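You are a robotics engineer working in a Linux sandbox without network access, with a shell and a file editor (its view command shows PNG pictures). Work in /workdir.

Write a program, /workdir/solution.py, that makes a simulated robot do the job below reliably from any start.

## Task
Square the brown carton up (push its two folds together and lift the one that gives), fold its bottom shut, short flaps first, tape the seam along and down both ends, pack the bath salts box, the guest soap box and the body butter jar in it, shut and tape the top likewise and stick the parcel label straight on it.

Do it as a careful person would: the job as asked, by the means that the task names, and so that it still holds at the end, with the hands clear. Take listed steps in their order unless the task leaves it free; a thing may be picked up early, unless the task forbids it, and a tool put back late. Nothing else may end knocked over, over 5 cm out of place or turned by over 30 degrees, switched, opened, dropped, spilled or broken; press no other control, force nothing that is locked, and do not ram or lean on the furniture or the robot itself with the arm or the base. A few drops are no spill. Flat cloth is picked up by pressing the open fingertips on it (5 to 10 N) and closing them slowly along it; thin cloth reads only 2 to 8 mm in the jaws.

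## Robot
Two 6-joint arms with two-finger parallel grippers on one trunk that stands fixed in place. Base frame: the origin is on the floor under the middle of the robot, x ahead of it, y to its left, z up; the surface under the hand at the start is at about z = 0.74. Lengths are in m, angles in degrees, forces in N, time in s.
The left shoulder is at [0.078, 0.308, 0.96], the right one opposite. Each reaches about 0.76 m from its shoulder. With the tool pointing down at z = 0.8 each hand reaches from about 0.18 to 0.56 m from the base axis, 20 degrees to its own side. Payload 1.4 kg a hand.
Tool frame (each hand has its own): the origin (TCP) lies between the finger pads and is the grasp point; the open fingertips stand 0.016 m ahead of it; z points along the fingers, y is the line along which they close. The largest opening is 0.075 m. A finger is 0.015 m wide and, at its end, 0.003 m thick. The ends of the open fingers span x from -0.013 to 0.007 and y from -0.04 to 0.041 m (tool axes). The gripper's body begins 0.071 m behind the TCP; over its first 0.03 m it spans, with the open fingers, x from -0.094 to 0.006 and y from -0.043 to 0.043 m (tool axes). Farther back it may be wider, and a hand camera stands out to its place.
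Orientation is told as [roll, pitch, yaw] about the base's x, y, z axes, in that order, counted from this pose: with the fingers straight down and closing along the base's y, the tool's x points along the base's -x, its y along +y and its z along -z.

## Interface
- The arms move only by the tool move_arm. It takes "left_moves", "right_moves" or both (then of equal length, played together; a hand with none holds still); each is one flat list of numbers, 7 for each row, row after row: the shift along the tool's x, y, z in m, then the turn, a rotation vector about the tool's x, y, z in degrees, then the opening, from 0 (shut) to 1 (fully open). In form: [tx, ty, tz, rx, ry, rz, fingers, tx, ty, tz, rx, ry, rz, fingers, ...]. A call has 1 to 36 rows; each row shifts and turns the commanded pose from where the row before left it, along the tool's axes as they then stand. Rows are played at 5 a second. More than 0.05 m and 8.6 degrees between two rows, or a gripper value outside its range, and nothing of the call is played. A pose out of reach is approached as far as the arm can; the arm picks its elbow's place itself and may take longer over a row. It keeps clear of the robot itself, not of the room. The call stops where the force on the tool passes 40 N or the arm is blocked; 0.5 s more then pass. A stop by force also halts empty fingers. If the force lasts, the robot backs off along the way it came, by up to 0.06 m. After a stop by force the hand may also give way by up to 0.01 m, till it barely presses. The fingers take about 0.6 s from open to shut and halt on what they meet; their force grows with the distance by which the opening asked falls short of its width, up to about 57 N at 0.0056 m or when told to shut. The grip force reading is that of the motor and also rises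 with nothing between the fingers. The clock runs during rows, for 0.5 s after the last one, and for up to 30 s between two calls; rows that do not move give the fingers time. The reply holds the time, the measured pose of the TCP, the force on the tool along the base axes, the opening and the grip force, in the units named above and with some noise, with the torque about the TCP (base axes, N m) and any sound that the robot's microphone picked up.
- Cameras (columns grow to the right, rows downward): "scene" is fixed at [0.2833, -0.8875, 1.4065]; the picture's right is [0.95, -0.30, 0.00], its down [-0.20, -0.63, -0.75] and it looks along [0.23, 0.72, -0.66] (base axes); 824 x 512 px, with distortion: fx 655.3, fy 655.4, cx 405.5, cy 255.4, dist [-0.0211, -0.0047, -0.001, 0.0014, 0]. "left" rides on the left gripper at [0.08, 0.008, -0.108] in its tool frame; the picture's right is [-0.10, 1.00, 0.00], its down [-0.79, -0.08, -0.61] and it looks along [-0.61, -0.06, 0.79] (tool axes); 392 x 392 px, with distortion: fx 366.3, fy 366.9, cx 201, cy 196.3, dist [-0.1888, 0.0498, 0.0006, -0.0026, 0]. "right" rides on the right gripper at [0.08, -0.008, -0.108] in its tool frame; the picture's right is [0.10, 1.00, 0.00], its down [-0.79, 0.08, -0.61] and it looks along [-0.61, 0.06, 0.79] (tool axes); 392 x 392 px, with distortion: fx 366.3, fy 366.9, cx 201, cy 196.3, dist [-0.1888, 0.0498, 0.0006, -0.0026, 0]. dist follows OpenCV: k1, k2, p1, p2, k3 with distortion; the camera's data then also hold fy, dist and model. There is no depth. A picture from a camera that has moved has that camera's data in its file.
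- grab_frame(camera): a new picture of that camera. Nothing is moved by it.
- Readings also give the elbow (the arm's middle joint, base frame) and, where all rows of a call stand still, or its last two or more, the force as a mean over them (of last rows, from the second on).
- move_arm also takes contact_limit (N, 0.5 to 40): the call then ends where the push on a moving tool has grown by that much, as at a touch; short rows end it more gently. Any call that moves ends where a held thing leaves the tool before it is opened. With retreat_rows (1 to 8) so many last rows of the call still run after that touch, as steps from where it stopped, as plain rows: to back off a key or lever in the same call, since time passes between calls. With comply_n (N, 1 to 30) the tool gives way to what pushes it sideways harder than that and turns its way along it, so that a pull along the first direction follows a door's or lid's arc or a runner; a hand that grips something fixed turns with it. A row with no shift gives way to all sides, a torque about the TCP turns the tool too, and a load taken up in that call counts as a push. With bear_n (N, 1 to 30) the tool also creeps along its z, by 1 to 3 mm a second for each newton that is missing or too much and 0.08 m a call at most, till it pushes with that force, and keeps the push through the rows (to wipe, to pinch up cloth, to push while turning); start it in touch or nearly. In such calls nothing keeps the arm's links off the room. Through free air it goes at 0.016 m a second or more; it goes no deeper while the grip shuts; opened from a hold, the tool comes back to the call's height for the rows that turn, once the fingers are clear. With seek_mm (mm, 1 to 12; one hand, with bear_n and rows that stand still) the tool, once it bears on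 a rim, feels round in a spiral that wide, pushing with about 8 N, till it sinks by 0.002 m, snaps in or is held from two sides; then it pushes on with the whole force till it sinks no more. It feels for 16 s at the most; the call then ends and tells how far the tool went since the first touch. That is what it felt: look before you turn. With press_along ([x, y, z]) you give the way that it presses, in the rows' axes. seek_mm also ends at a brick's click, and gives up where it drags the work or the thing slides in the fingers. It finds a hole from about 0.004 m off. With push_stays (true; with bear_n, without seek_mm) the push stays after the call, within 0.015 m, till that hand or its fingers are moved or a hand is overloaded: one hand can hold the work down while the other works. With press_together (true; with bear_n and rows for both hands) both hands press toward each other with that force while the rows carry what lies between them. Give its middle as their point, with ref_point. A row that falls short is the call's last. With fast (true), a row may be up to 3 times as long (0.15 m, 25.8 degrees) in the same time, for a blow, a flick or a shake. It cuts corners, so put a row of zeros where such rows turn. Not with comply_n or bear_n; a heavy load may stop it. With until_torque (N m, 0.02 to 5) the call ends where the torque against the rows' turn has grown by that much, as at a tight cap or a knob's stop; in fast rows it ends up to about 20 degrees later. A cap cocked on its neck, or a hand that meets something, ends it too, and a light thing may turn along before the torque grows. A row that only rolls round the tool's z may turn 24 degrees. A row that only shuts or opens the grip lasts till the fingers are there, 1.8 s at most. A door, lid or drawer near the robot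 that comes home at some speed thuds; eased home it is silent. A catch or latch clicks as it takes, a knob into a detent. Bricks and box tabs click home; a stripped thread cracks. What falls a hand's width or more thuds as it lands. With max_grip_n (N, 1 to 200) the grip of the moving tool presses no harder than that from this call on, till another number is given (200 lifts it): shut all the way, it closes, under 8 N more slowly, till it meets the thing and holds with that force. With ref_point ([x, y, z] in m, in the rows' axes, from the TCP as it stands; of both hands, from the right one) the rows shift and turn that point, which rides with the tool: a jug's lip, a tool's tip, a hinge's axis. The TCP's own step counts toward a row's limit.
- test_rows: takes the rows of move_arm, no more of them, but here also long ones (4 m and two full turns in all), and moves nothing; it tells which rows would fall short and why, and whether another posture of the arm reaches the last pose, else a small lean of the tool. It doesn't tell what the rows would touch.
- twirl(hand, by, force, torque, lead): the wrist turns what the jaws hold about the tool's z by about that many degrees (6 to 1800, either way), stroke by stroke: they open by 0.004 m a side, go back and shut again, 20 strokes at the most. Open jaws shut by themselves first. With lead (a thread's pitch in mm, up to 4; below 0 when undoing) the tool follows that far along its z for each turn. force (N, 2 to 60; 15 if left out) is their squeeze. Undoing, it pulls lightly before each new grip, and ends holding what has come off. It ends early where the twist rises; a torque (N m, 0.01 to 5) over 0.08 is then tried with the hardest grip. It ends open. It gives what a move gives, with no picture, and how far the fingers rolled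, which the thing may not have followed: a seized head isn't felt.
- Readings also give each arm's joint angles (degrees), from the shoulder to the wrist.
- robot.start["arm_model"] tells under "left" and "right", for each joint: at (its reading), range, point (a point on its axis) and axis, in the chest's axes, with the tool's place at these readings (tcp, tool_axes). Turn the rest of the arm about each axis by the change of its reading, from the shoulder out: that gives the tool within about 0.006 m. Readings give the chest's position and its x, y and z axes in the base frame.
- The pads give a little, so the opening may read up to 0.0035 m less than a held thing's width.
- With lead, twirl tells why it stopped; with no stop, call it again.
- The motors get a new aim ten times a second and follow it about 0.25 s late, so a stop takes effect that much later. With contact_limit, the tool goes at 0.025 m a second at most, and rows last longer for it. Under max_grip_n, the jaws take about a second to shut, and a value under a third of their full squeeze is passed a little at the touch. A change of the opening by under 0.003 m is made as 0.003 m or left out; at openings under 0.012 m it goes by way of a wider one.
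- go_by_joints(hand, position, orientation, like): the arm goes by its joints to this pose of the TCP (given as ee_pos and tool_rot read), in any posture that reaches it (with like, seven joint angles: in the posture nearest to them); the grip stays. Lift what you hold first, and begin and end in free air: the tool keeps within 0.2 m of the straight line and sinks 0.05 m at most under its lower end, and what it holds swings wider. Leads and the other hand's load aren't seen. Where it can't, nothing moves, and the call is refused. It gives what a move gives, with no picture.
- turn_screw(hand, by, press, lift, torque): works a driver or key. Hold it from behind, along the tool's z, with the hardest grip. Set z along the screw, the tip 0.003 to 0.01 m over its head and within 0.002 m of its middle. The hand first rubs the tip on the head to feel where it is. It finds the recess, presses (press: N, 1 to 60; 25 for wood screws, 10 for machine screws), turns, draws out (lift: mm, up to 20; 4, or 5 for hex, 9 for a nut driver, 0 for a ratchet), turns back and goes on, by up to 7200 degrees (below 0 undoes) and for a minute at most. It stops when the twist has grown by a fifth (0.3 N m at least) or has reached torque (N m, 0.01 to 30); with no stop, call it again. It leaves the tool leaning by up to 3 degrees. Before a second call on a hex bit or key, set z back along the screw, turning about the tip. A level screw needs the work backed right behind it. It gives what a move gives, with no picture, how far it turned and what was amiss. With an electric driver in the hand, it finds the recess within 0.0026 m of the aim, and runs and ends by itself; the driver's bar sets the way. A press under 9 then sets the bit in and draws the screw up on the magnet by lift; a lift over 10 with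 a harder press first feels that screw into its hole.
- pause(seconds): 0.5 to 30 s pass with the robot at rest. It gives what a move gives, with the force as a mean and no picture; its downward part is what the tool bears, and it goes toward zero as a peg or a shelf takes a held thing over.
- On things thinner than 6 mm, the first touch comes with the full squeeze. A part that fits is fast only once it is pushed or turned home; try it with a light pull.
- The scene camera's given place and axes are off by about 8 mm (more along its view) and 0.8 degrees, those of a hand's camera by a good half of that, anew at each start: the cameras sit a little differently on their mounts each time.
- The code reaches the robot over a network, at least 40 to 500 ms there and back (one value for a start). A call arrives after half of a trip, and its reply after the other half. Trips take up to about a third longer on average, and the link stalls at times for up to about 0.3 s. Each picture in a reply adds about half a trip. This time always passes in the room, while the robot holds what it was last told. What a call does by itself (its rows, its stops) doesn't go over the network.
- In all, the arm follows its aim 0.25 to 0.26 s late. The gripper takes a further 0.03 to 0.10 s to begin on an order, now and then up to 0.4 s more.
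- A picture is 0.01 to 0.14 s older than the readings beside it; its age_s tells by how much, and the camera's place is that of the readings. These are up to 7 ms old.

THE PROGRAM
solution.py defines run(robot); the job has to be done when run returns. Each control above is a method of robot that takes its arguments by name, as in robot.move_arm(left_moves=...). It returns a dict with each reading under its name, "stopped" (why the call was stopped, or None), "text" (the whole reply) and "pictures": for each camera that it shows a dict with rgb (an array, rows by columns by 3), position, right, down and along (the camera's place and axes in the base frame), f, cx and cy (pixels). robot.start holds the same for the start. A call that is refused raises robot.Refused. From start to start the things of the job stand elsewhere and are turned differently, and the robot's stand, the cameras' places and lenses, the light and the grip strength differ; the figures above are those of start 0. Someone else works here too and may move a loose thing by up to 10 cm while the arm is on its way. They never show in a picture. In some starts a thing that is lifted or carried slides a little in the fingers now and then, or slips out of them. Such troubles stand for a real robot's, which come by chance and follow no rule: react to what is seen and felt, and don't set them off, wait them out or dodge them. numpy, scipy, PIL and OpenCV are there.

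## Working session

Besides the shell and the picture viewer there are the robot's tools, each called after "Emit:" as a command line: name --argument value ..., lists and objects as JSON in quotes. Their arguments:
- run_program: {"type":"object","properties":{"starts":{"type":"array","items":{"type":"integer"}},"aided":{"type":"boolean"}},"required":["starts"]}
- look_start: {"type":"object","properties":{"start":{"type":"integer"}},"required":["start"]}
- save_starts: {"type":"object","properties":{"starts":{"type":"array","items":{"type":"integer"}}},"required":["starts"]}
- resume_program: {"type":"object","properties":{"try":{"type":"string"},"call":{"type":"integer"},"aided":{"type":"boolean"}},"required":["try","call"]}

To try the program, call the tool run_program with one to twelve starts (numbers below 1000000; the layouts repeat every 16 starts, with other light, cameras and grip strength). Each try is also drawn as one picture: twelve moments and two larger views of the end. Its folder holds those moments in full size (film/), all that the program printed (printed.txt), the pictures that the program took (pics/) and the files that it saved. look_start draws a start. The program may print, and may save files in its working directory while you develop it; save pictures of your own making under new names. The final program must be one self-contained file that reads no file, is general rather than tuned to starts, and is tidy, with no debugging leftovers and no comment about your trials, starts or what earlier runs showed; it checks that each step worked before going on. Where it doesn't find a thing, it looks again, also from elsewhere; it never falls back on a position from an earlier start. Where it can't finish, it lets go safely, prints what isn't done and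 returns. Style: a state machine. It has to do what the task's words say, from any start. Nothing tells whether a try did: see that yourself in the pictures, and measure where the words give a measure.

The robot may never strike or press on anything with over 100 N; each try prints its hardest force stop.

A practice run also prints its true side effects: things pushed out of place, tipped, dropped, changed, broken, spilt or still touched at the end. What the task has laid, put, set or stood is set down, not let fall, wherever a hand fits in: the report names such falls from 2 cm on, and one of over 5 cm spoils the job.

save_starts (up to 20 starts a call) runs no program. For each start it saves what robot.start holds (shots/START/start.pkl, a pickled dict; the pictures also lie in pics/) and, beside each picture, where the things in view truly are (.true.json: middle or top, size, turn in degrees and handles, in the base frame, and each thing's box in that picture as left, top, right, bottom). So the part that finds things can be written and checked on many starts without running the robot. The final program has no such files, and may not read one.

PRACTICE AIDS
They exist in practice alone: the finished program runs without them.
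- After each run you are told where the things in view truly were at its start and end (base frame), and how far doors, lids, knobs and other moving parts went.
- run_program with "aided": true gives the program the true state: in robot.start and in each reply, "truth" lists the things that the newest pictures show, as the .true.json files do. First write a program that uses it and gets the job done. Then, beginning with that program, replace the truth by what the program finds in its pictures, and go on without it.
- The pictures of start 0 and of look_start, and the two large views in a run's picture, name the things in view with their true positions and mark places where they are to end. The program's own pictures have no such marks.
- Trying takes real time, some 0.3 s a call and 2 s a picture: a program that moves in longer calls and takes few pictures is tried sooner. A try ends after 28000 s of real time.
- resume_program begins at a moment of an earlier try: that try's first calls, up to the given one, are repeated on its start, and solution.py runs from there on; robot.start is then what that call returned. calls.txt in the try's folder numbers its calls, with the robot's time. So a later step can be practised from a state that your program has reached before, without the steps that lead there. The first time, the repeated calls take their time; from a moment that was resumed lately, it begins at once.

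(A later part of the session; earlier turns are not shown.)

```bash
cd /workdir; cat p/d_vision.py p/e_things.py
```

```text
# ---------------------------------------------------------------- fitting shapes to pictures

COLOURS = {  # hue and its spread, range of saturation, range of value
    'white': (0, 180, 0, 0.17, 0.62, 1),
    'paper': (0, 180, 0, 0.24, 0.45, 1),
    'dark': (0, 180, 0, 1, 0, 0.42),
    'teal': (180, 17, 0.28, 1, 0.2, 1),
    'purple': (274, 24, 0.2, 1, 0.2, 1),
    'pink': (340, 35, 0.14, 1, 0.12, 1),
    'green': (121, 41, 0.09, 0.45, 0.15, 0.85),
    'blue': (218, 20, 0.25, 1, 0.2, 1),
}


class Shape:
    """Edges (pairs of ends), boxes that hide what lies behind them, and (colour, points) on the faces."""

    def __init__(self, edges=(), solids=(), spots=()):
        self.edges, self.solids, self.spots = np.reshape(edges, (-1, 2, 3)), list(solids), list(spots)

    def __add__(self, other):
        return Shape(np.concatenate([self.edges, other.edges]), self.solids + other.solids, self.spots + other.spots)

    def moved(self, p, R):
        return Shape(self.edges @ R.T + p, [Box(p + R @ b.centre, R @ b.axes, b.half) for b in self.solids],
                     [(colour, points @ R.T + p) for colour, points in self.spots])

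    def placed(self, x, y, yaw):
        return self.moved(np.array([x, y, 0]), rot(yaw * UP))

    def samples(self, spacing):
        """For points along the edges: which edge, and how far along it."""
        lengths = np.linalg.norm(self.edges[:, 1] - self.edges[:, 0], axis=1)
        counts = np.ceil(lengths / spacing).astype(int)
        which = np.repeat(np.arange(len(counts)), counts)
        return which, (np.arange(len(which)) - np.repeat(np.cumsum(counts) - counts, counts) + 0.5) / counts[which]

    def points(self, which, shares):
        return self.edges[which, 0] + shares[:, None] * (self.edges[which, 1] - self.edges[which, 0])

    def hides(self, eye, points):
        hidden = np.zeros(len(points), bool)
        for box in self.solids:
            start, rays = (eye - box.centre) @ box.axes, (points - eye) @ box.axes + 1e-9
            crossings = (np.array([-1, 1])[:, None, None] * np.maximum(box.half - 0.0008, 2e-4) - start) / rays
            enters, leaves = crossings.min(0).max(1), crossings.max(0).min(1)
            hidden |= (enters < leaves) & (enters < 0.998) & (leaves > 0)
        return hidden


class View:
    def __init__(self, picture, eye, axes):
        self.picture, self.eye, self.axes = picture, eye, axes
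        self.rgb = cv2.GaussianBlur(np.asarray(picture['rgb'], np.float32), (0, 0), 0.7)
        self.tone = np.sqrt(self.rgb + 10)
        self.free = np.zeros(self.rgb.shape[:2], np.uint8)
        self.free[3:-3, 3:-3] = 1
        self.maps = {}

    def project(self, points, pose=None):
        eye, axes = pose or (self.eye, self.axes)
        local, lens = (points - eye) @ axes, self.picture
        x, y = (local[..., i] / np.maximum(local[..., 2], 1e-3) for i in (0, 1))
        k1, k2, p1, p2 = lens['dist'][:4]
        r2 = np.minimum(x * x + y * y, 1.2)
        k = 1 + k1 * r2 + k2 * r2 * r2
        return np.stack([lens['cx'] + lens['f'] * (x * k + 2 * p1 * x * y + p2 * (r2 + 2 * x * x)),
                         lens['cy'] + lens['fy'] * (y * k + 2 * p2 * x * y + p1 * (r2 + 2 * y * y))], -1)

    def cover(self, points, radius):
        """Leave out the part of the picture that this convex piece of the robot takes up."""
        points = np.concatenate([points + share * (points[:, None] - points) for share in (0, 0.25, 0.5)]).reshape(-1, 3)
        local = (points - self.eye) @ self.axes
        ahead = (local[:, 2] > 0.025) & (np.abs(local[:, :2]).max(1) < 1.3 * local[:, 2])
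        if ahead.any():
            ring = np.array([heading(a) for a in range(0, 360, 45)]) @ self.axes.T
            pixels = self.project((points[ahead, None] + radius * ring).reshape(-1, 3))
            cv2.fillConvexPoly(self.free, cv2.convexHull(pixels.astype(np.int32)), 0)

    def lookup(self, image, pixels):
        columns, rows = (np.clip(pixels[..., i] + 0.5, 0, image.shape[1 - i] - 1).astype(int) for i in (0, 1))
        return image[rows, columns]

    def evidence(self, kind, blur):
        """A colour's map, or for 'edge' one whose complex values hold twice the gradient's angle."""
        if (kind, blur) not in self.maps:
            if kind == 'edge':
                gx, gy = (cv2.Sobel(self.tone, cv2.CV_32F, *order) / 8 for order in ((1, 0), (0, 1)))
                image = np.dstack([(gx * gx - gy * gy).sum(2), 2 * (gx * gy).sum(2)])
                image /= np.linalg.norm(image, axis=2, keepdims=True) + 0.1
                image *= self.free[..., None]
                image = cv2.GaussianBlur(image, (0, 0), blur) - cv2.GaussianBlur(image, (0, 0), 4 * blur)
                image = (image[..., 0] + 1j * image[..., 1]) * math.hypot(1, blur / 1.2)
            else:
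                hue, spread, palest, fullest, darkest, lightest = COLOURS[kind]
                h, s, v = cv2.split(cv2.cvtColor(np.minimum(self.rgb / 255, 1), cv2.COLOR_RGB2HSV))
                image = (np.abs(wrap(h - hue)) <= spread) & (palest <= s) & (s <= fullest) & (darkest <= v) & (v <= lightest)
                image = cv2.GaussianBlur(image.astype(np.float32), (0, 0), blur) - 0.35
            self.maps[kind, blur] = image * self.free
        return self.maps[kind, blur]

    def seen_edges(self, shape, spacing):
        which, shares = shape.samples(spacing)
        keep = ~shape.hides(self.eye, shape.points(which, shares))
        which, shares = which[keep], shares[keep]
        points = shape.points(which, shares)
        along = self.project(shape.points(which, shares + 0.01)) - self.project(points)
        return which, shares, points, along / (np.linalg.norm(along, axis=1, keepdims=True) + 1e-9)

    def score(self, shape, shifts, step):
        """How well the shape fits the picture when moved by each of the shifts."""
        _, _, points, along = self.seen_edges(shape, max(2 * step, 0.008))
        blur = max(1, round(0.5 * step * self.picture['f'] / norm(shape.edges.mean((0, 1)) - self.eye)))
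        found = self.lookup(self.evidence('edge', blur), self.project(points + shifts[:, None]))
        total = -(found @ (along[:, 0] - 1j * along[:, 1]) ** 2).real * max(2 * step, 0.008) / 0.01
        for colour, spots in shape.spots:
            spots = spots[~shape.hides(self.eye, spots)]
            found = self.lookup(self.evidence(colour, blur), self.project(spots + shifts[:, None]))
            total += found.sum(1) * (0.6 if colour in ('white', 'dark') else 2)
        return total

    def colours(self, shape):
        """For each of the shape's spots that shows: whether it has its colour."""
        found = [self.lookup(self.evidence(colour, 1), self.project(spots[~shape.hides(self.eye, spots)]))
                 for colour, spots in shape.spots]
        return [value > 0 for values in found for value in values if value]

    def match(self, shape, reach):
        """The picture's edge next to each visible point of the shape's edges, sought `reach` pixels across it."""
        which, shares, points, along = self.seen_edges(shape, 0.005)
        pixels = self.project(points)
        keep = self.lookup(self.free, pixels) > 0
        which, shares, pixels, along = which[keep], shares[keep], pixels[keep], along[keep]
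        across, offsets = along[:, ::-1] * [1, -1], np.arange(-reach - 1.25, reach + 1.3, 0.25)
        if not keep.any():
            return which, shares, pixels, across, np.zeros(0, bool)
        lines = pixels[:, None] + offsets[:, None] * across[:, None]
        profile = sum(cv2.remap(self.tone, (lines + k * along[:, None]).astype(np.float32), None, cv2.INTER_LINEAR)
                      for k in (-2, 0, 2)) / 3
        slope, offsets = np.linalg.norm(profile[:, 8:] - profile[:, :-8], axis=-1), offsets[5:-5]
        peaks = slope[:, 1:-1] * (slope[:, 1:-1] >= np.maximum(slope[:, 2:], slope[:, :-2]))
        best = (np.sqrt(peaks) * np.exp(-0.5 * (offsets / reach) ** 2)).argmax(1)
        return which, shares, pixels + offsets[best, None] * across, across, peaks[np.arange(len(best)), best] > 0.45


def grid(reach, step, depth=0):
    steps = np.arange(-round(reach / step), round(reach / step) + 1) * step
    return np.array([(x, y, z) for x in steps for y in steps for z in (steps if depth else [0])])


def near(likely, errors):
    return lambda x: (x - likely) / errors


def adjust(model, x, prior, matches, tolerances):
    """Change x so that the edges of model(x) = (shape, views' poses) fall on their matches and prior(x) stays small."""
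    def misses(x):
        shape, poses = model(x)
        return np.concatenate([((view.project(shape.points(which, shares), pose) - pixels) * across)[strong].sum(1)
                               for (view, (which, shares, pixels, across, strong)), pose in zip(matches, poses)]
                              + [prior(x)])

    trust = np.concatenate([np.full(m[4].sum(), 30 / max(m[4].sum(), 60)) for _, m in matches])
    miss, change = misses(x), np.zeros(len(x))
    slopes = np.column_stack([(misses(x + step) - miss) / 1e-5 for step in 1e-5 * np.eye(len(x))])
    for tolerance in tolerances:
        weights = np.ones(len(miss))
        weights[:len(trust)] = trust / (1 + ((miss + slopes @ change)[:len(trust)] / tolerance) ** 2)
        change = -np.linalg.solve(slopes.T * weights @ slopes, slopes.T * weights @ miss)
    return x + change


def refine(model, x, prior, views, reaches=(5, 3, 2, 2)):
    """Match and adjust in turn. Gives x and the share of the edges that fit."""
    for reach in (*reaches, 0):
        shape, poses = model(x)
        for view, pose in zip(views, poses):
            view.eye, view.axes = pose
        matches = [(view, view.match(shape, reach or 1.5)) for view in views]
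        if reach:
            x = adjust(model, x, prior, matches, [reach, reach / 2, reach / 3, reach / 3])
    strong = np.concatenate([match[4] for _, match in matches])
    return x, strong.sum() / max(len(strong), 0.3 * len(shape.samples(0.005)[0]))


def search(make, views, centre, reach, others, step):
    """Places (x, y and one of `others`) of the shape make(place) round the centre, with their scores, best first."""
    shifts, found = grid(reach, step), []
    for other in others:
        shape = make(np.array([*centre[:2], *other], float))
        scores = sum(view.score(shape, shifts, step) for view in views)
        for _ in range(3):
            best = scores.argmax()
            found.append((scores[best], np.array([*(centre[:2] + shifts[best, :2]), *other], float)))
            scores[np.linalg.norm(shifts - shifts[best], axis=1) < 3.5 * step] = -np.inf
    return sorted(found, key=lambda pair: -pair[0])


def locate(make, views, centre, reach, others, errors, step=0.008, extra=Shape()):
    """The best place of a shape, and the share of its edges and of its colours that the pictures show there."""
    poses, results = [(view.eye, view.axes) for view in views], []
    for _, place in search(lambda x: make(x) + extra, views, centre, reach, others, step)[:4]:
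        place, share = refine(lambda x: (make(x) + extra, poses), place, near(place, errors), views)
        results.append((sum(view.score(make(place) + extra, np.zeros((1, 3)), 0.003)[0] for view in views), place, share))
    _, place, share = max(results, key=lambda result: result[0])
    colours = [right for view in views for right in view.colours(make(place))]
    return place, share, np.mean(colours) if colours else float(not make(place).spots)


# ---------------------------------------------------------------- what the things look like

TRAY_FLOOR, LABEL_HEIGHT = TABLE + 0.004, TABLE + 0.075
SIZES = {'salts': (0.12, 0.052, 0.038), 'soap': (0.078, 0.05, 0.03), 'jar': (0.05, 0.05, 0.04)}
LABEL = (0.114, 0.076)
LONG, SHORT, DEEP, FLAP, CARD = 0.24, 0.17, 0.101, 0.086, 0.004
FLAT_SKEW = 2.2
ROLLER, ROLLER_RADIUS, GUN_HEIGHT = np.array([0.2303, -0.034, 0]), 0.0125, 0.029


def chain(points):
    return list(zip(points, points[1:]))


def outline(length, width, z):
    return chain([(length * i / 2, width * j / 2, z) for i, j in ((1, 1), (-1, 1), (-1, -1), (1, -1), (1, 1))])


def circle(radius, z, count=16):
    return np.array([radius * heading(360 * i / count) + z * UP for i in range(count + 1)])


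def dots(xs, ys, z):
    return np.array([(x, y, z) for x in xs for y in ys])


def printed_box(size, colour):
    length, width, height = size
    top, xs = TRAY_FLOOR + height, length * np.linspace(-0.42, 0.42, 7)
    posts = [(a, (*a[:2], TRAY_FLOOR)) for a, _ in outline(length, width, top)]
    return Shape(outline(length, 0.7 * width, top) + posts, [Box([0, 0, top - height / 2], 0, np.divide(size, 2))],
                 [('white', dots(xs, width * np.array([-0.27, 0.27]), top)),
                  (colour, dots(xs, width * np.array([-0.43, 0.43]), top))])


def jar_shape():
    radius, top = SIZES['jar'][0] / 2, TRAY_FLOOR + SIZES['jar'][2]
    return Shape(chain(circle(radius, top)), [Box([0, 0, top - 0.02], yaw, [0.018, 0.018, 0.02]) for yaw in (0, 45)],
                 [('white', circle(0.02, top, 10)), ('pink', circle(radius, top - 0.024, 10))])


def label_shape():
    """The label on its feeder; it overhangs toward -x."""
    return Shape(outline(*LABEL, LABEL_HEIGHT), [Box([0.026, 0, TABLE + 0.036], 0, [0.059, 0.06, 0.036])],
                 [('white', dots(np.linspace(-0.05, 0.05, 6), (-0.033, 0, 0.033), LABEL_HEIGHT)),
                  ('dark', dots(np.linspace(-0.02, 0.07, 5), (-0.048, 0.048), LABEL_HEIGHT))])


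def tray_shape():
    places = np.linspace(-0.09, 0.09, 7)
    return Shape(outline(0.2, 0.21, TABLE + 0.011), [Box([0, 0, TABLE], 0, [0.1, 0.105, 0.004])],
                 [('green', dots(places, places, TRAY_FLOOR))])


def fingers_shape():
    """The open fingers' outline as the hand's camera sees it, in tool axes."""
    line = FINGER + [0, 0.0375, 0]
    return Shape(chain(line) + chain(line * [1, -1, 1]))


def gun_shape():
    """The tape gun on its side, from the middle of its handle."""
    hub, roller = np.array([0.1244, 0.027, TABLE + 0.0557]), np.array([0.2303, -0.034, TABLE + 0.055])
    edges = outline(0.129, 0.017, TABLE + 0.047) + outline(0.129, 0.017, TABLE + 0.011)
    edges += chain(hub + circle(0.0542, 0, 24)) + chain(hub + circle(0.0378, 0, 24)) + chain(roller + circle(0.0125, 0, 12))
    solids = [Box([0, 0, TABLE + 0.029], 0, [0.0645, 0.0085, 0.018]), Box(roller - 0.027 * UP, 0, [0.012, 0.012, 0.027]),
              *(Box(hub - 0.027 * UP, yaw, [0.05, 0.021, 0.027]) for yaw in (0, 45, 90, 135))]
    return Shape(edges, solids, [('blue', dots(np.linspace(-0.055, 0.055, 20), [0], TABLE + 0.047)),
                                 ('blue', hub + circle(0.028, 0, 10)), ('dark', roller + circle(0.005, 0, 4))])


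def leaflet_shape(lean=27):
    """The leaflet's board, from the middle of its foot; it leans toward +x."""
    board = Shape(outline(0.297, 0.42, 0), [Box([0, 0, -0.06], 0, [0.148, 0.21, 0.06])],
                  [('paper', dots((-0.14, 0.14), np.linspace(-0.2, 0.2, 11), 0)),
                   ('paper', dots(np.linspace(-0.1, 0.1, 5), (-0.203, 0.203), 0))])
    R = rot([0, lean - 90, 0])
    return board.moved(TABLE * UP + 0.1485 * R[:, 0], R)


class Carton:
    """The carton's pose and folds. Its own axes: u along the long walls, v across them, w through the tube.

    Walls and their upper flaps are numbered 0 (at -v), 1 (at +u), 2 (at +v) and 3 (at -u); `lower` is the angle of the
    other four flaps. A lying carton rests on wall 0 and is placed by that wall's middle.
    """

    def __init__(self, x, y, yaw, skew=90.0, flaps=(0, 0, 0, 0), lower=0, lying=False):
        self.yaw, self.skew, self.flaps, self.lower, self.lying = yaw, skew, np.array(flaps, float), lower, lying
        self.u, self.v = heading(yaw), UP if lying else heading(yaw + 90)
        self.axes = np.column_stack([self.u, self.v, cross(self.u, self.v)])
        self.place = np.array([x, y, TABLE])
        self.slant = cosd(skew) * self.u + sind(skew) * self.v
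        self.middle = self.place + (CARD * UP + SHORT / 2 * self.slant if lying
                                    else (DEEP / 2 + (CARD / 2 if lower else FLAP)) * UP)
        self.rim = self.middle + DEEP / 2 * self.axes[:, 2]

    def wall(self, i):
        """A wall's middle, its axes (along, outward, through the tube), its length and its depth."""
        along, side = (self.u, self.slant, -self.u, -self.slant)[i], (-self.slant, self.u, self.slant, -self.u)[i]
        out = cross(along, self.axes[:, 2])
        return (self.middle + side * (SHORT, LONG)[i % 2] / 2 + out * CARD / 2, np.column_stack([along, out, self.axes[:, 2]]),
                (LONG, SHORT)[i % 2], DEEP - 2 * CARD * (i % 2))

    def on_flap(self, i, angle, radius, along=0.0):
        """A point on the outer face of upper flap i, were it folded by this angle."""
        middle, axes, _, depth = self.wall(i)
        return middle + axes @ ([along, 0, depth / 2] + rot([angle, 0, 0]) @ [0, CARD / 2, radius])

    def panels(self):
        boxes = []
        for i in range(4):
            middle, axes, length, depth = self.wall(i)
            boxes.append(Box(middle, axes, [length / 2, CARD / 2, depth / 2]))
            for end, angle in ((1, self.flaps[i]), (-1, self.lower)):
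                bent = axes * [1, 1, end] @ rot([angle, 0, 0])
                boxes.append(Box(middle + end * depth / 2 * axes[:, 2] + FLAP / 2 * bent[:, 2], bent,
                                 [length / 2 - 0.003, CARD / 2, FLAP / 2]))
        return boxes

    def bulk(self):
        """One box round it all."""
        corners = (self.shape().edges.reshape(-1, 3) - self.middle) @ self.axes
        low, high = corners.min(0), corners.max(0)
        return Box(self.middle + self.axes @ (low + high) / 2, self.axes, (high - low) / 2)

    def shape(self):
        boxes = self.panels()
        return Shape(np.concatenate([box.centre + (PANEL_EDGES[:6 if i % 3 else 8] * box.half) @ box.axes.T
                                     for i, box in enumerate(boxes)]), boxes)


PANEL_EDGES = np.array([[(a[0], face, a[1]), (b[0], face, b[1])] for a, b in chain([(1, -1), (1, 1), (-1, 1), (-1, -1), (1, -1)])
                        for face in (-1, 1)])
SHAPES = {'salts': printed_box(SIZES['salts'], 'teal'), 'soap': printed_box(SIZES['soap'], 'purple'), 'jar': jar_shape(),
          'label': label_shape(), 'tray': tray_shape(), 'gun': gun_shape(), 'leaflet': leaflet_shape(),
          'flat': Carton(0, 0, 0, skew=FLAT_SKEW, lying=True).shape()}
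```

```bash
cd /workdir; cat p/f_eyes.py p/g_survey.py p/h_square.py
```

```text
# ---------------------------------------------------------------- looking

USUAL_POSTURES = np.array([(20.0, 20, 85, 70, 90, 0), (45.0, 45, 70, 45, 90, 0), (-10.0, 30, 90, 55, 90, 0)])


def picture_pose(picture):
    left, _, right = np.linalg.svd(np.column_stack([picture[key] for key in ('right', 'down', 'along')]))
    return np.array(picture['position'], float), left @ right


class Eyes:
    def __init__(self, hands):
        self.hands, self.random = hands, np.random.default_rng(0)
        self.scene = self.given = picture_pose(hands.robot.start['pictures']['scene'])
        self.mounts, self.errors = {}, np.zeros(2 * ARM_ERRORS + 6)
        for arm in (hands.left, hands.right):
            (eye, axes), (p, R) = picture_pose(hands.robot.start['pictures'][arm.name]), arm.reading
            self.mounts[arm] = (R.T @ (eye - p), R.T @ axes)

    def camera(self, arm, p, R):
        return p + R @ self.mounts[arm][0], R @ self.mounts[arm][1]

    def view(self, arm=None):
        """A new picture from this arm's camera, or from the scene camera."""
        name = arm.name if arm else 'scene'
        picture = self.hands.robot.grab_frame(camera=name)['pictures'][name]
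        view = View(picture, *(self.camera(arm, arm.p, arm.R) if arm else self.scene))
        view.arm, view.joints = arm, arm and arm.joints
        for each in (self.hands.left, self.hands.right):
            parts = arm_parts(each.side, each.p, each.R, each.width / 0.075)
            for points, radius in parts[:3] if each is arm else parts:
                view.cover(points, radius + (0 if each is arm else 0.008))
        return view

    def viewpoints(self, arm, target, boxes, distances=(0.33, 0.5), lowest=45):
        """Rows of joint angles at which the arm is clear and its camera has the target above the fingertips."""
        count = 6000
        turns = self.random.uniform((0, 0, 0), (360, 90 - lowest, 360), (count, 3))
        axes = Rotation.from_euler('ZYZ', turns, degrees=True).as_matrix() @ DOWN
        eyes = target - axes @ unit([0, -0.1, 1]) * self.random.uniform(*distances, (count, 1))
        R = axes @ self.mounts[arm][1].T
        joints = inverse(arm.side, eyes - R @ self.mounts[arm][0], R)
        joints = joints[slack(joints).min(1) > 9][:400]
        return joints[clearance(arm.side, joints, arm.shape(1.0), boxes, self.hands.other(arm).balls()).min(1) > 0.035]

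    def go_to(self, arm, joints, boxes):
        places, axes, _ = forward(arm.side, joints)
        self.hands.travel(arm, [(places[0], axes[0], 1.0)], boxes)
        arm.idle = True

    def look(self, target, boxes, arms, spread=(0.1, 0.12, 0.05), **options):
        """Pictures from the scene camera and from these hands, which go where they hide little of the target."""
        points, eyes = target + grid(1, 1, depth=True) * spread, [self.scene[0]]
        for arm in arms:
            rows = self.viewpoints(arm, target, boxes, **options)
            if not len(rows):
                continue
            cost = np.linalg.norm((rows - arm.joints) * JOINT_WEIGHTS, axis=1) + 4 * np.maximum(rows[:, 0] - 25, 0)
            cost += 400 * sum(shadow(arm.side, rows, eye, points) for eye in eyes)
            other = self.hands.other(arm)
            if len(eyes) > 1 or len(arms) == 1:
                cost += [400 * shadow(other.side, other.joints, self.camera(arm, p, R)[0], points)[0]
                         for p, R in zip(*forward(arm.side, rows)[:2])]
            self.go_to(arm, rows[cost.argmin()], boxes)
            eyes.append(self.camera(arm, arm.p, arm.R)[0])
        self.hands.wait(0.5)
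        return [self.view(arm) for arm in (None, *arms)]

    def views_round(self, arm, targets, boxes, **options):
        """One picture of each target, from postures that differ as much as they can."""
        chosen, views = [], []
        for target in targets:
            rows = self.viewpoints(arm, target, boxes, **options)
            if len(rows):
                gaps = [np.linalg.norm((rows - other) * JOINT_WEIGHTS, axis=1) for other in chosen or [arm.joints]]
                chosen.append(rows[np.min(gaps, 0).argmax() if chosen else gaps[0].argmin()])
        while chosen:
            joints = chosen.pop(np.linalg.norm((chosen - arm.joints) * JOINT_WEIGHTS, axis=1).argmin())
            self.go_to(arm, joints, boxes)
            self.hands.wait(0.5)
            views.append(self.view(arm))
        return views

    def fit_mount(self, arm, views):
        """Place the camera on its hand by the fingers, which alone stay sharp in the mean of its pictures."""
        mean = View(dict(views[0].picture, rgb=np.mean([view.picture['rgb'] for view in views], 0)), *self.mounts[arm])
        shifts = grid(0.016, 0.002, depth=True)
        eye = mean.eye - shifts[mean.score(fingers_shape(), shifts, 0.002).argmax()]
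        eye, share = refine(lambda x: (fingers_shape(), [(x, mean.axes)]), eye, near(eye, 0.005), [mean])
        if share > 0.7:
            self.mounts[arm] = (eye, mean.axes)

    def calibrate(self, views, places, rough=False):
        """Fit the arms' errors, the scene camera and the things' places together, so that all pictures agree."""
        arms, names, given = (self.hands.left, self.hands.right), list(places), self.given

        def split(x):
            errors, scene, things = np.split(x, [2 * ARM_ERRORS, 2 * ARM_ERRORS + 6])
            return (dict(zip(arms, errors.reshape(2, -1))), (given[0] + 0.008 * scene[:3], given[1] @ rot(0.7 * scene[3:])),
                    dict(zip(names, things.reshape(-1, 3))))

        def model(x):
            errors, scene, things = split(x)
            return together(things), [self.camera(view.arm, *calibrated(view.arm.side, view.joints, errors[view.arm]))
                                      if view.arm else scene for view in views]

        def prior(x):
            """All errors are small, and those at the fingertips are some millimetres."""
            tips = [calibrated(arm.side, joints, errors)[0] - forward(arm.side, joints)[0][0]
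                    for arm, errors in split(x)[0].items() for joints in USUAL_POSTURES]
            return np.concatenate([x[:len(self.errors)], np.ravel(tips) / 0.008, stay(x[len(self.errors):])])

        x = np.concatenate([self.errors, *places.values()])
        stay = near(x[len(self.errors):], np.tile([0.03, 0.03, 8], len(names)))
        for view, pose in zip(views, model(x)[1]):
            view.eye, view.axes = pose
        if rough:
            matches = [(view, view.match(together({name: line_up(name, places[name], view) for name in names}), 6))
                       for view in views]
            for _ in range(2):
                x = adjust(model, x, prior, matches, [30, 15, 8, 4, 3, 3])
        x, share = refine(model, x, prior, views, (6, 4, 3) if rough else (5, 3, 2, 2))
        errors, self.scene, things = split(x)
        self.errors = x[:len(self.errors)]
        for arm in arms:
            arm.correct(errors[arm])
        places.update(things)
        return share


def together(places):
    return sum((SHAPES[name].placed(*place) for name, place in places.items()), Shape())


def line_up(name, place, view):
    """Where a thing shows in a picture whose camera is not calibrated yet; out of the way if it hardly shows."""
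    shape = SHAPES[name].placed(*place)
    if view.lookup(view.free, view.project(shape.edges[:, 0])).mean() < 0.3:
        return place + [0, 5, 0]
    return search(lambda x: SHAPES[name].placed(*x), [view], place, 0.066, place[2] + np.arange(-9, 10, 3)[:, None], 0.006)[0][1]


def showing(views, place, least=0.5):
    """The views that show the table round this place, the clearest first."""
    points = np.array([*place[:2], TABLE + 0.02]) + grid(0.1, 0.05)
    shares = {view: view.lookup(view.free, view.project(points)).mean() for view in views}
    return sorted((view for view in views if shares[view] > least), key=lambda view: -shares[view])


def find(name, views, centre, reach, step=0.008):
    yaws = {'jar': [0], 'label': range(-50, 51, 10), 'leaflet': range(-30, 31, 5), 'gun': range(-90, 91, 8),
            'flat': range(-135, -44, 3)}.get(name, range(0, 180, 10))
    return locate(lambda x: SHAPES[name].placed(*x), views, centre, reach, [[yaw] for yaw in yaws], (0.01, 0.01, 10), step)


# ---------------------------------------------------------------- the table and what stands on it

ITEMS = ('salts', 'soap', 'jar')
UNSEEN = [Box([0.55, 0, 0.76], 0, [0.35, 0.9, 0.08]), Box([0.85, -0.3, 0.85], 0, [0.24, 0.6, 0.17])]


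def on_table(place, height=0.0):
    return np.array([place[0], place[1], TABLE + height])


def plain(share, colours):
    """Whether a fit is good enough to be trusted."""
    return share + 0.5 * min(colours, 0.6) > 0.85


class Bench:
    """Where things stand: (x, y, yaw) by name, and the carton."""

    def __init__(self, hands, eyes):
        self.hands, self.eyes = hands, eyes
        self.places, self.homes, self.carton, self.grip = {}, {}, None, None

    def boxes(self, *without):
        """What the arms have to keep clear of."""
        boxes = [Box(self.eyes.scene[0], 0, [0.06] * 3)]
        if not self.homes:
            return boxes + UNSEEN
        boxes += together({name: place for name, place in self.places.items() if name not in without}).solids
        boxes.append(Box(on_table(self.homes['leaflet']) + [0.3, -0.5, 0], 0, [0.27, 0.3, 0.13]))
        return boxes + ([] if 'carton' in without else [self.carton.bulk()])

    def work_place(self, room, nearest=0.45):
        """Where the carton's middle is `room` from the tray, as near to the arms as the table and the leaflet allow."""
        tray, leaflet = self.homes['tray'], self.homes['leaflet']
        y = SHAPES['tray'].placed(*tray).edges[..., 1].min() - room
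        foot = leaflet[0] - (y - leaflet[1]) * math.tan(math.radians(leaflet[2]))
        return np.array([min(max(nearest, tray[0] - 0.025), foot - 0.18), y])

    def seek(self, name, arm, centre, reach, views, step=0.012):
        """Find a thing in one of the pictures, or else in new ones from elsewhere."""
        for fresh in range(4):
            for view in views:
                place, *quality = find(name, [view], centre, reach, step)
                if plain(*quality):
                    return place
            target = on_table(centre) + fresh * 0.04 * heading(120 * fresh)
            views = self.eyes.views_round(arm, [target] * (1 + bool(fresh)), self.boxes(), distances=(0.42, 0.55), lowest=55)
        raise Trouble('the ' + name + ' was not found')

    def survey(self):
        """Find all things, and calibrate the arms and the cameras on them."""
        eyes, left, right, places = self.eyes, self.hands.left, self.hands.right, {}
        views = eyes.look(np.array([0.45, -0.12, TABLE]), self.boxes(), (right, left), spread=(0.12, 0.25, 0))
        places['flat'] = self.seek('flat', right, np.array([0.45, -0.15]), 0.3, views[:1])
        across = heading(places['flat'][2])
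        middle = on_table(places['flat']) + 0.085 * across
        places['tray'] = self.seek('tray', left, middle - 0.35 * across, 0.2, views[:1])
        targets = [on_table(places['tray'], 0.03) + [0.05, 0, 0], middle]
        views += eyes.views_round(right, [targets[0]] * 4 + [targets[1]] * 6, self.boxes())
        places['gun'] = self.seek('gun', right, middle + 0.31 * across - [0.05, 0, 0], 0.22, [])
        hub = on_table(places['gun'], 0.03) + 0.09 * heading(places['gun'][2])
        views += eyes.views_round(right, [hub] * 3, self.boxes(), distances=(0.3, 0.42), lowest=55)
        views += eyes.views_round(left, [targets[0]] * 6 + [targets[1]] * 4, self.boxes())
        for arm in (left, right):
            eyes.fit_mount(arm, [view for view in views if view.arm is arm])
        eyes.calibrate(views, places, rough=True)
        aside = {'tray': places.pop('tray')}
        for name, centre, reach in (*((item, aside['tray'], 0.14) for item in ITEMS),
                                    ('label', aside['tray'] + [0.17, 0, 0], 0.18)):
            places[name], *quality = find(name, showing(views, centre)[:6], centre, reach)
            if not plain(*quality):
                places[name] = self.seek(name, left, centre, reach + 0.08, [], 0.008)
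        if eyes.calibrate(views, places) < 0.6:
            raise Trouble('the pictures do not agree with each other')
        aside['tray'] = find('tray', showing(views, aside['tray'])[:6], aside['tray'], 0.02)[0]
        behind = middle + [0.27, 0, 0]
        aside['leaflet'] = find('leaflet', views[:1] + showing(views[1:], behind, 0.3)[:5], behind, 0.2, 0.012)[0]
        self.carton = Carton(*places.pop('flat'), skew=FLAT_SKEW, lying=True)
        self.places = {**places, **aside}
        self.homes = dict(self.places)


# ---------------------------------------------------------------- squaring the carton and standing it up

FLAT_SIDE = np.array([0.006, 0.0, 0.016])


def pad(opening, finger):
    """The end of one finger's pad, in tool axes."""
    return np.array([0.0, finger * 0.0375 * opening, 0.016])


def square_up(bench):
    """Push the two folds together and lift the right one; then bend the tube past square, as it springs back.

    The flat carton opens only if the left fingertip's corner pushes near the table and the right finger overhangs.
    Past square that finger lies on the fold like a lid, so that the tube needs the left hand no longer.
    """
    hands, carton, boxes = bench.hands, bench.carton, bench.boxes('carton')
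    left, right, u, away = hands.left, hands.right, carton.u, -carton.axes[:, 2]
    fold = carton.place - (LONG / 2 + 0.008) * u - 0.02 * away

    def stop(shift, force=0.0, weight=0.0, height=-0.002, lean=0.55):
        wish = aim(lean * u + 0.4 * away - UP, x=0.15 * u - away)
        pose, = left.fit([fold + (shift - 0.004) * u + height * UP], wish, boxes=boxes)
        return left.pressing(pose, force * u - weight * UP)

    def push(angle, shift, force=0.0, height=0.0):
        overhang = np.interp(angle, (0, 30, 60, 90, 105, 120), (7, 19, 25, 45, 58, 66))
        face, depth = cosd(overhang) * u + sind(overhang) * UP, np.interp(angle, (0, 20, 45), (0.005, 0.011, 0.02))
        point = fold + (shift + LONG + SHORT * cosd(angle)) * u + (CARD + SHORT * sind(angle) + height) * UP + (0.004 + 0.3 * depth) * face
        wish = aim(sind(overhang - 8.5) * u + 0.3 * away - cosd(overhang - 8.5) * UP, x=-away)
        pose, = right.fit([point], wish, TIP - [0, 0, depth], boxes=boxes)
        return right.pressing(pose, -force * (cosd(overhang - 7) * u + sind(overhang - 7) * UP))

    def check(angle):
        diagonal = norm([LONG + SHORT * cosd(angle), SHORT * sind(angle)])
        log('gap', norm(left.tip() - right.tip()) - diagonal)
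        if abs(norm(left.tip() - right.tip()) - diagonal - 0.004) > 0.016:
            raise Trouble('the carton does not open between the hands')

    hands.travel(left, [stop(0, height=height) for height in (0.1, 0.014)], bench.boxes())
    hands.travel(right, [push(1, 0.02, height=height) for height in (0.1, 0.015)], bench.boxes())
    hands.settle(left, right)
    hands.move(stop(0, 0, 7), push(1, 0.02), step=0.006)
    hands.move([stop(0, 0, 5), stop(0, 4, 4)], [push(1, 0, 6), push(8, 0, 11)], step=0.006)
    check(0)
    steps = ((14, 14), (16, 22), (20, 28), (20, 28), (30, 22))
    hands.move([stop(0, force - 6, 4) for _, force in steps] + [stop(0, 6)],
               [push(angle, 0, force) for angle, force in steps] + [push(45, 0, 9)], step=0.008)
    check(42)
    steps = ((60, 0, 0, 0.55), (78, 0, 0.01, 0.55), (85, 0.05, 0.016, 0.85), (100, 0.05, 0.016, 0.9), (112, 0.05, 0.016, 0.9))
    hands.move([stop(shift, 3, 0, height, lean) for _, shift, height, lean in steps],
               [push(angle, shift, 3) for angle, shift, *_ in steps], step=0.008)
    hands.move(left.backed(0.01 * UP - 0.02 * u, 0.1 * (UP - u), 0.2 * (UP - u) - 0.05 * away, boxes=boxes))
    hands.move(right=[push(angle, 0.05, 2) for angle in (120, 130, 141)], step=0.008)
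    hands.wait(2)
    hands.move(right=[push(angle, 0.05) for angle in (130, 115, 100)] + [push(95, 0.06, height=0.06)], step=0.012)


def stand_up(bench):
    """Pinch the middle of the upper flap at the near end, and tip the lying tube onto its far end.

    So near its base the hand cannot be level. It wedges the flap with a soft grip that shuts as the tube tilts.
    """
    hands, right, lying = bench.hands, bench.hands.right, bench.carton
    standing = Carton(*bench.work_place(0.155, nearest=0.38), -90, lying.skew, lower=lying.lower)
    boxes, tilts, leans, bite = bench.boxes('carton'), np.arange(0, 91, 7.5), np.arange(0, 101, 2.5), 0.036
    shares = np.minimum(1, tilts / 60)
    middles = lying.middle + shares[:, None] * (standing.middle - lying.middle)
    middles[:, 2] = [TABLE + (lying.middle[2] - TABLE) * cosd(a) + (standing.middle[2] - TABLE) * sind(a) for a in tilts]
    middles[:, 2] += np.interp(tilts, (30, 60, 80, 90), (0, 0.005, 0.008, 0.002))
    turns = np.array([[rot(share * wrap(-90 - lying.yaw) * UP) @ lying.axes @ rot([-a, 0, 0]) for a in leans] for share in shares])
    spot = (lying.on_flap(2, 0, FLAP - bite) - lying.middle) @ lying.axes
    wedges, leads = np.radians(np.maximum(leans - tilts[:, None], 0) * (tilts[:, None] < 55)), np.clip((tilts - 30) / 6, 0, 5)
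    widths = bite * np.sin(wedges) + CARD * np.cos(wedges)

    def plan(along, slant, side):
        """How awkward this pinch is, and the hand's pose at each tilt of the tube."""
        axes = turns @ aim([-sind(slant), 0, -cosd(slant)], x=[side, 0, 0])
        places = middles + turns[np.arange(len(tilts)), np.searchsorted(leans, tilts)] @ (spot + [along, 0, 0])
        places = places[:, None] - axes @ TIP + side * widths[..., None] / 2 * axes[..., 1]
        fine = right.can(places, axes, 0.5, boxes)
        for back in (0, 0.045):
            fine[0] &= right.can(places[0] - back * axes[0, :, :, 2], axes[0], 0.7, boxes + lying.panels())
        ahead = leans - (tilts + leads)[:, None]
        misfits = np.maximum(ahead, -2.5 * ahead) + 1000 * ~fine
        poses = [(places[i, best], axes[i, best], widths[i, best] / 0.075) for i, best in enumerate(misfits.argmin(1))]
        jump = np.abs(np.diff([inverse(RIGHT, p, R) for p, R, _ in poses], axis=0)).max()
        return misfits.min(1).max() + misfits.min(1).mean() + 300 * abs(along) + max(jump - 25, 0), poses, leans[misfits.argmin(1)], (along, slant, side)

    cost, poses, gives, g = min((plan(along, slant, side) for along in (-0.02, 0, 0.02) for slant in range(-30, 31, 6)
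                                 for side in (1, -1)), key=lambda entry: entry[0])
    log('grasp', np.round(g, 3), I(gives), round(cost))
    if cost > 1000:
        raise Trouble('the lying carton is out of reach')
    p, R, opening = poses[0]
    opening, poses = min(opening + 0.3, 1), [(p, R, 0.0) for p, R, _ in poses]
    hands.travel(right, [(p - 0.045 * R[:, 2], R, opening)], boxes + lying.panels())
    hands.settle(right)
    hands.move(right=(p, R, opening), step=0.015)
    hands.move(right=poses[0], max_grip_n=8)
    for pose in poses[1:6]:
        with contextlib.suppress(Slipped):
            hands.move(right=pose, step=0.012, max_grip_n=8 if right.width > 0.012 else 200)
    if not 0.001 < right.width < 0.012:
        raise Trouble('the flap is not between the fingers')
    hands.move(right=poses[6:-2], step=0.015, max_grip_n=200)
    hands.move(right=[(None, None, 0.2)] + [(p, R, 0.4) for p, R, _ in poses[-2:]], step=0.006)
    hands.move(right=right.backed(0.065 * UP, opening=0.55))
    bench.carton = standing


def carry(bench, axle, way, force, lean=1.0):
    """Hold the end walls between two fingertips, which make an axle through this point, and take it along the way.

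    The way has (point, yaw, tilt) for the axle and the carton on it; the tilt is the carton's own doing.
    """
    hands, carton, boxes = bench.hands, bench.carton, bench.boxes('carton')
    arms, bulk = (hands.left, hands.right), carton.bulk()

    def hold(arm, point, yaw, tilt, force=0.0, gap=0.0, lift=0.0):
        spin = rot(wrap(yaw - carton.yaw) * UP)
        inward, turn = arm.side * heading(yaw), spin @ rot(tilt * carton.u)
        body = Box(point + turn @ (bulk.centre - axle), turn @ bulk.axes, bulk.half)
        wish = rot((ROLL * tilt - 20) * heading(yaw)) @ aim(lean * inward - UP, x=0.15 * inward - heading(yaw + 90))
        pose, = arm.fit([point - (LONG / 2 + CARD + 0.002 + gap) * inward + lift * UP], wish, FLAT_SIDE, boxes=boxes + [body])
        return arm.pressing(pose, force * inward, FLAT_SIDE)

    def both(*steps, **options):
        hands.move(*([hold(arm, *step) for step in steps] for arm in arms), **options)

    start, end = (axle, carton.yaw, 0), way[-1]
    for arm in arms:
        hands.travel(arm, [hold(arm, *start, 0, *off) for off in ((0.035, 0.1), (0.025, 0.02), (0.015, 0))], bench.boxes())
    hands.settle(*arms)
    both(start, (*start, force), step=0.008)
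    gap = norm(hands.left.tip(FLAT_SIDE) - hands.right.tip(FLAT_SIDE)) - LONG - 2 * CARD
    log('gap', gap)
    for step in way:
        both((*step, force), step=0.012)
    both(end, (*end, 0, 0.015), step=0.01)
    both((*end, 0, 0.04, 0.05), (*end, 0, 0.05, 0.11))


def shift(bench, place, yaw=-90):
    """Slide the standing carton."""
    carton = bench.carton
    axle = carton.middle + 0.015 * UP
    carry(bench, axle, [(axle + share * (on_table(place) - carton.place), carton.yaw + share * wrap(yaw - carton.yaw), 0)
                        for share in (0.33, 0.67, 1)], 4)
    bench.carton = Carton(*place, yaw, carton.skew, carton.flaps, carton.lower)


def tip_over(bench, place):
    """Tip the taped carton a quarter turn away from the robot, and set it down with its middle at the place.

    The axle lies behind and below its middle. As that rises, the carton rolls over its far edge by its own weight.
    """
    carton, bulk, ahead = bench.carton, bench.carton.bulk(), heading(bench.carton.yaw + 90)
    back, low = (0.036, 0.04) if carton.lying else (0.055, 0.033)
    axle = carton.middle - back * ahead - low * UP
    front, height = np.abs(ahead @ bulk.axes) @ bulk.half + (bulk.centre - axle) @ ahead, axle[2] - TABLE
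    peak, top = math.degrees(math.atan2(front, height)), math.hypot(front, height) + 0.012
    heights = [(tilt, front * sind(tilt) + height * cosd(tilt)) for tilt in np.linspace(0, peak, 6)[1:-1]]
    start, end, way = on_table(axle), on_table(place) - [low, 0, 0], []
    for tilt, height in heights + [(peak, top), (90, top), (90, front - 0.003)]:
        share = min(tilt / peak, 1)
        way.append((start + share * (end - start) + height * UP, carton.yaw + share * wrap(-90 - carton.yaw), tilt))
    carry(bench, axle, way, SQ)
    bench.carton = Carton(*place, -90, lower=90, lying=not carton.lying)


SQ, ROLL = 9, 0.5
```

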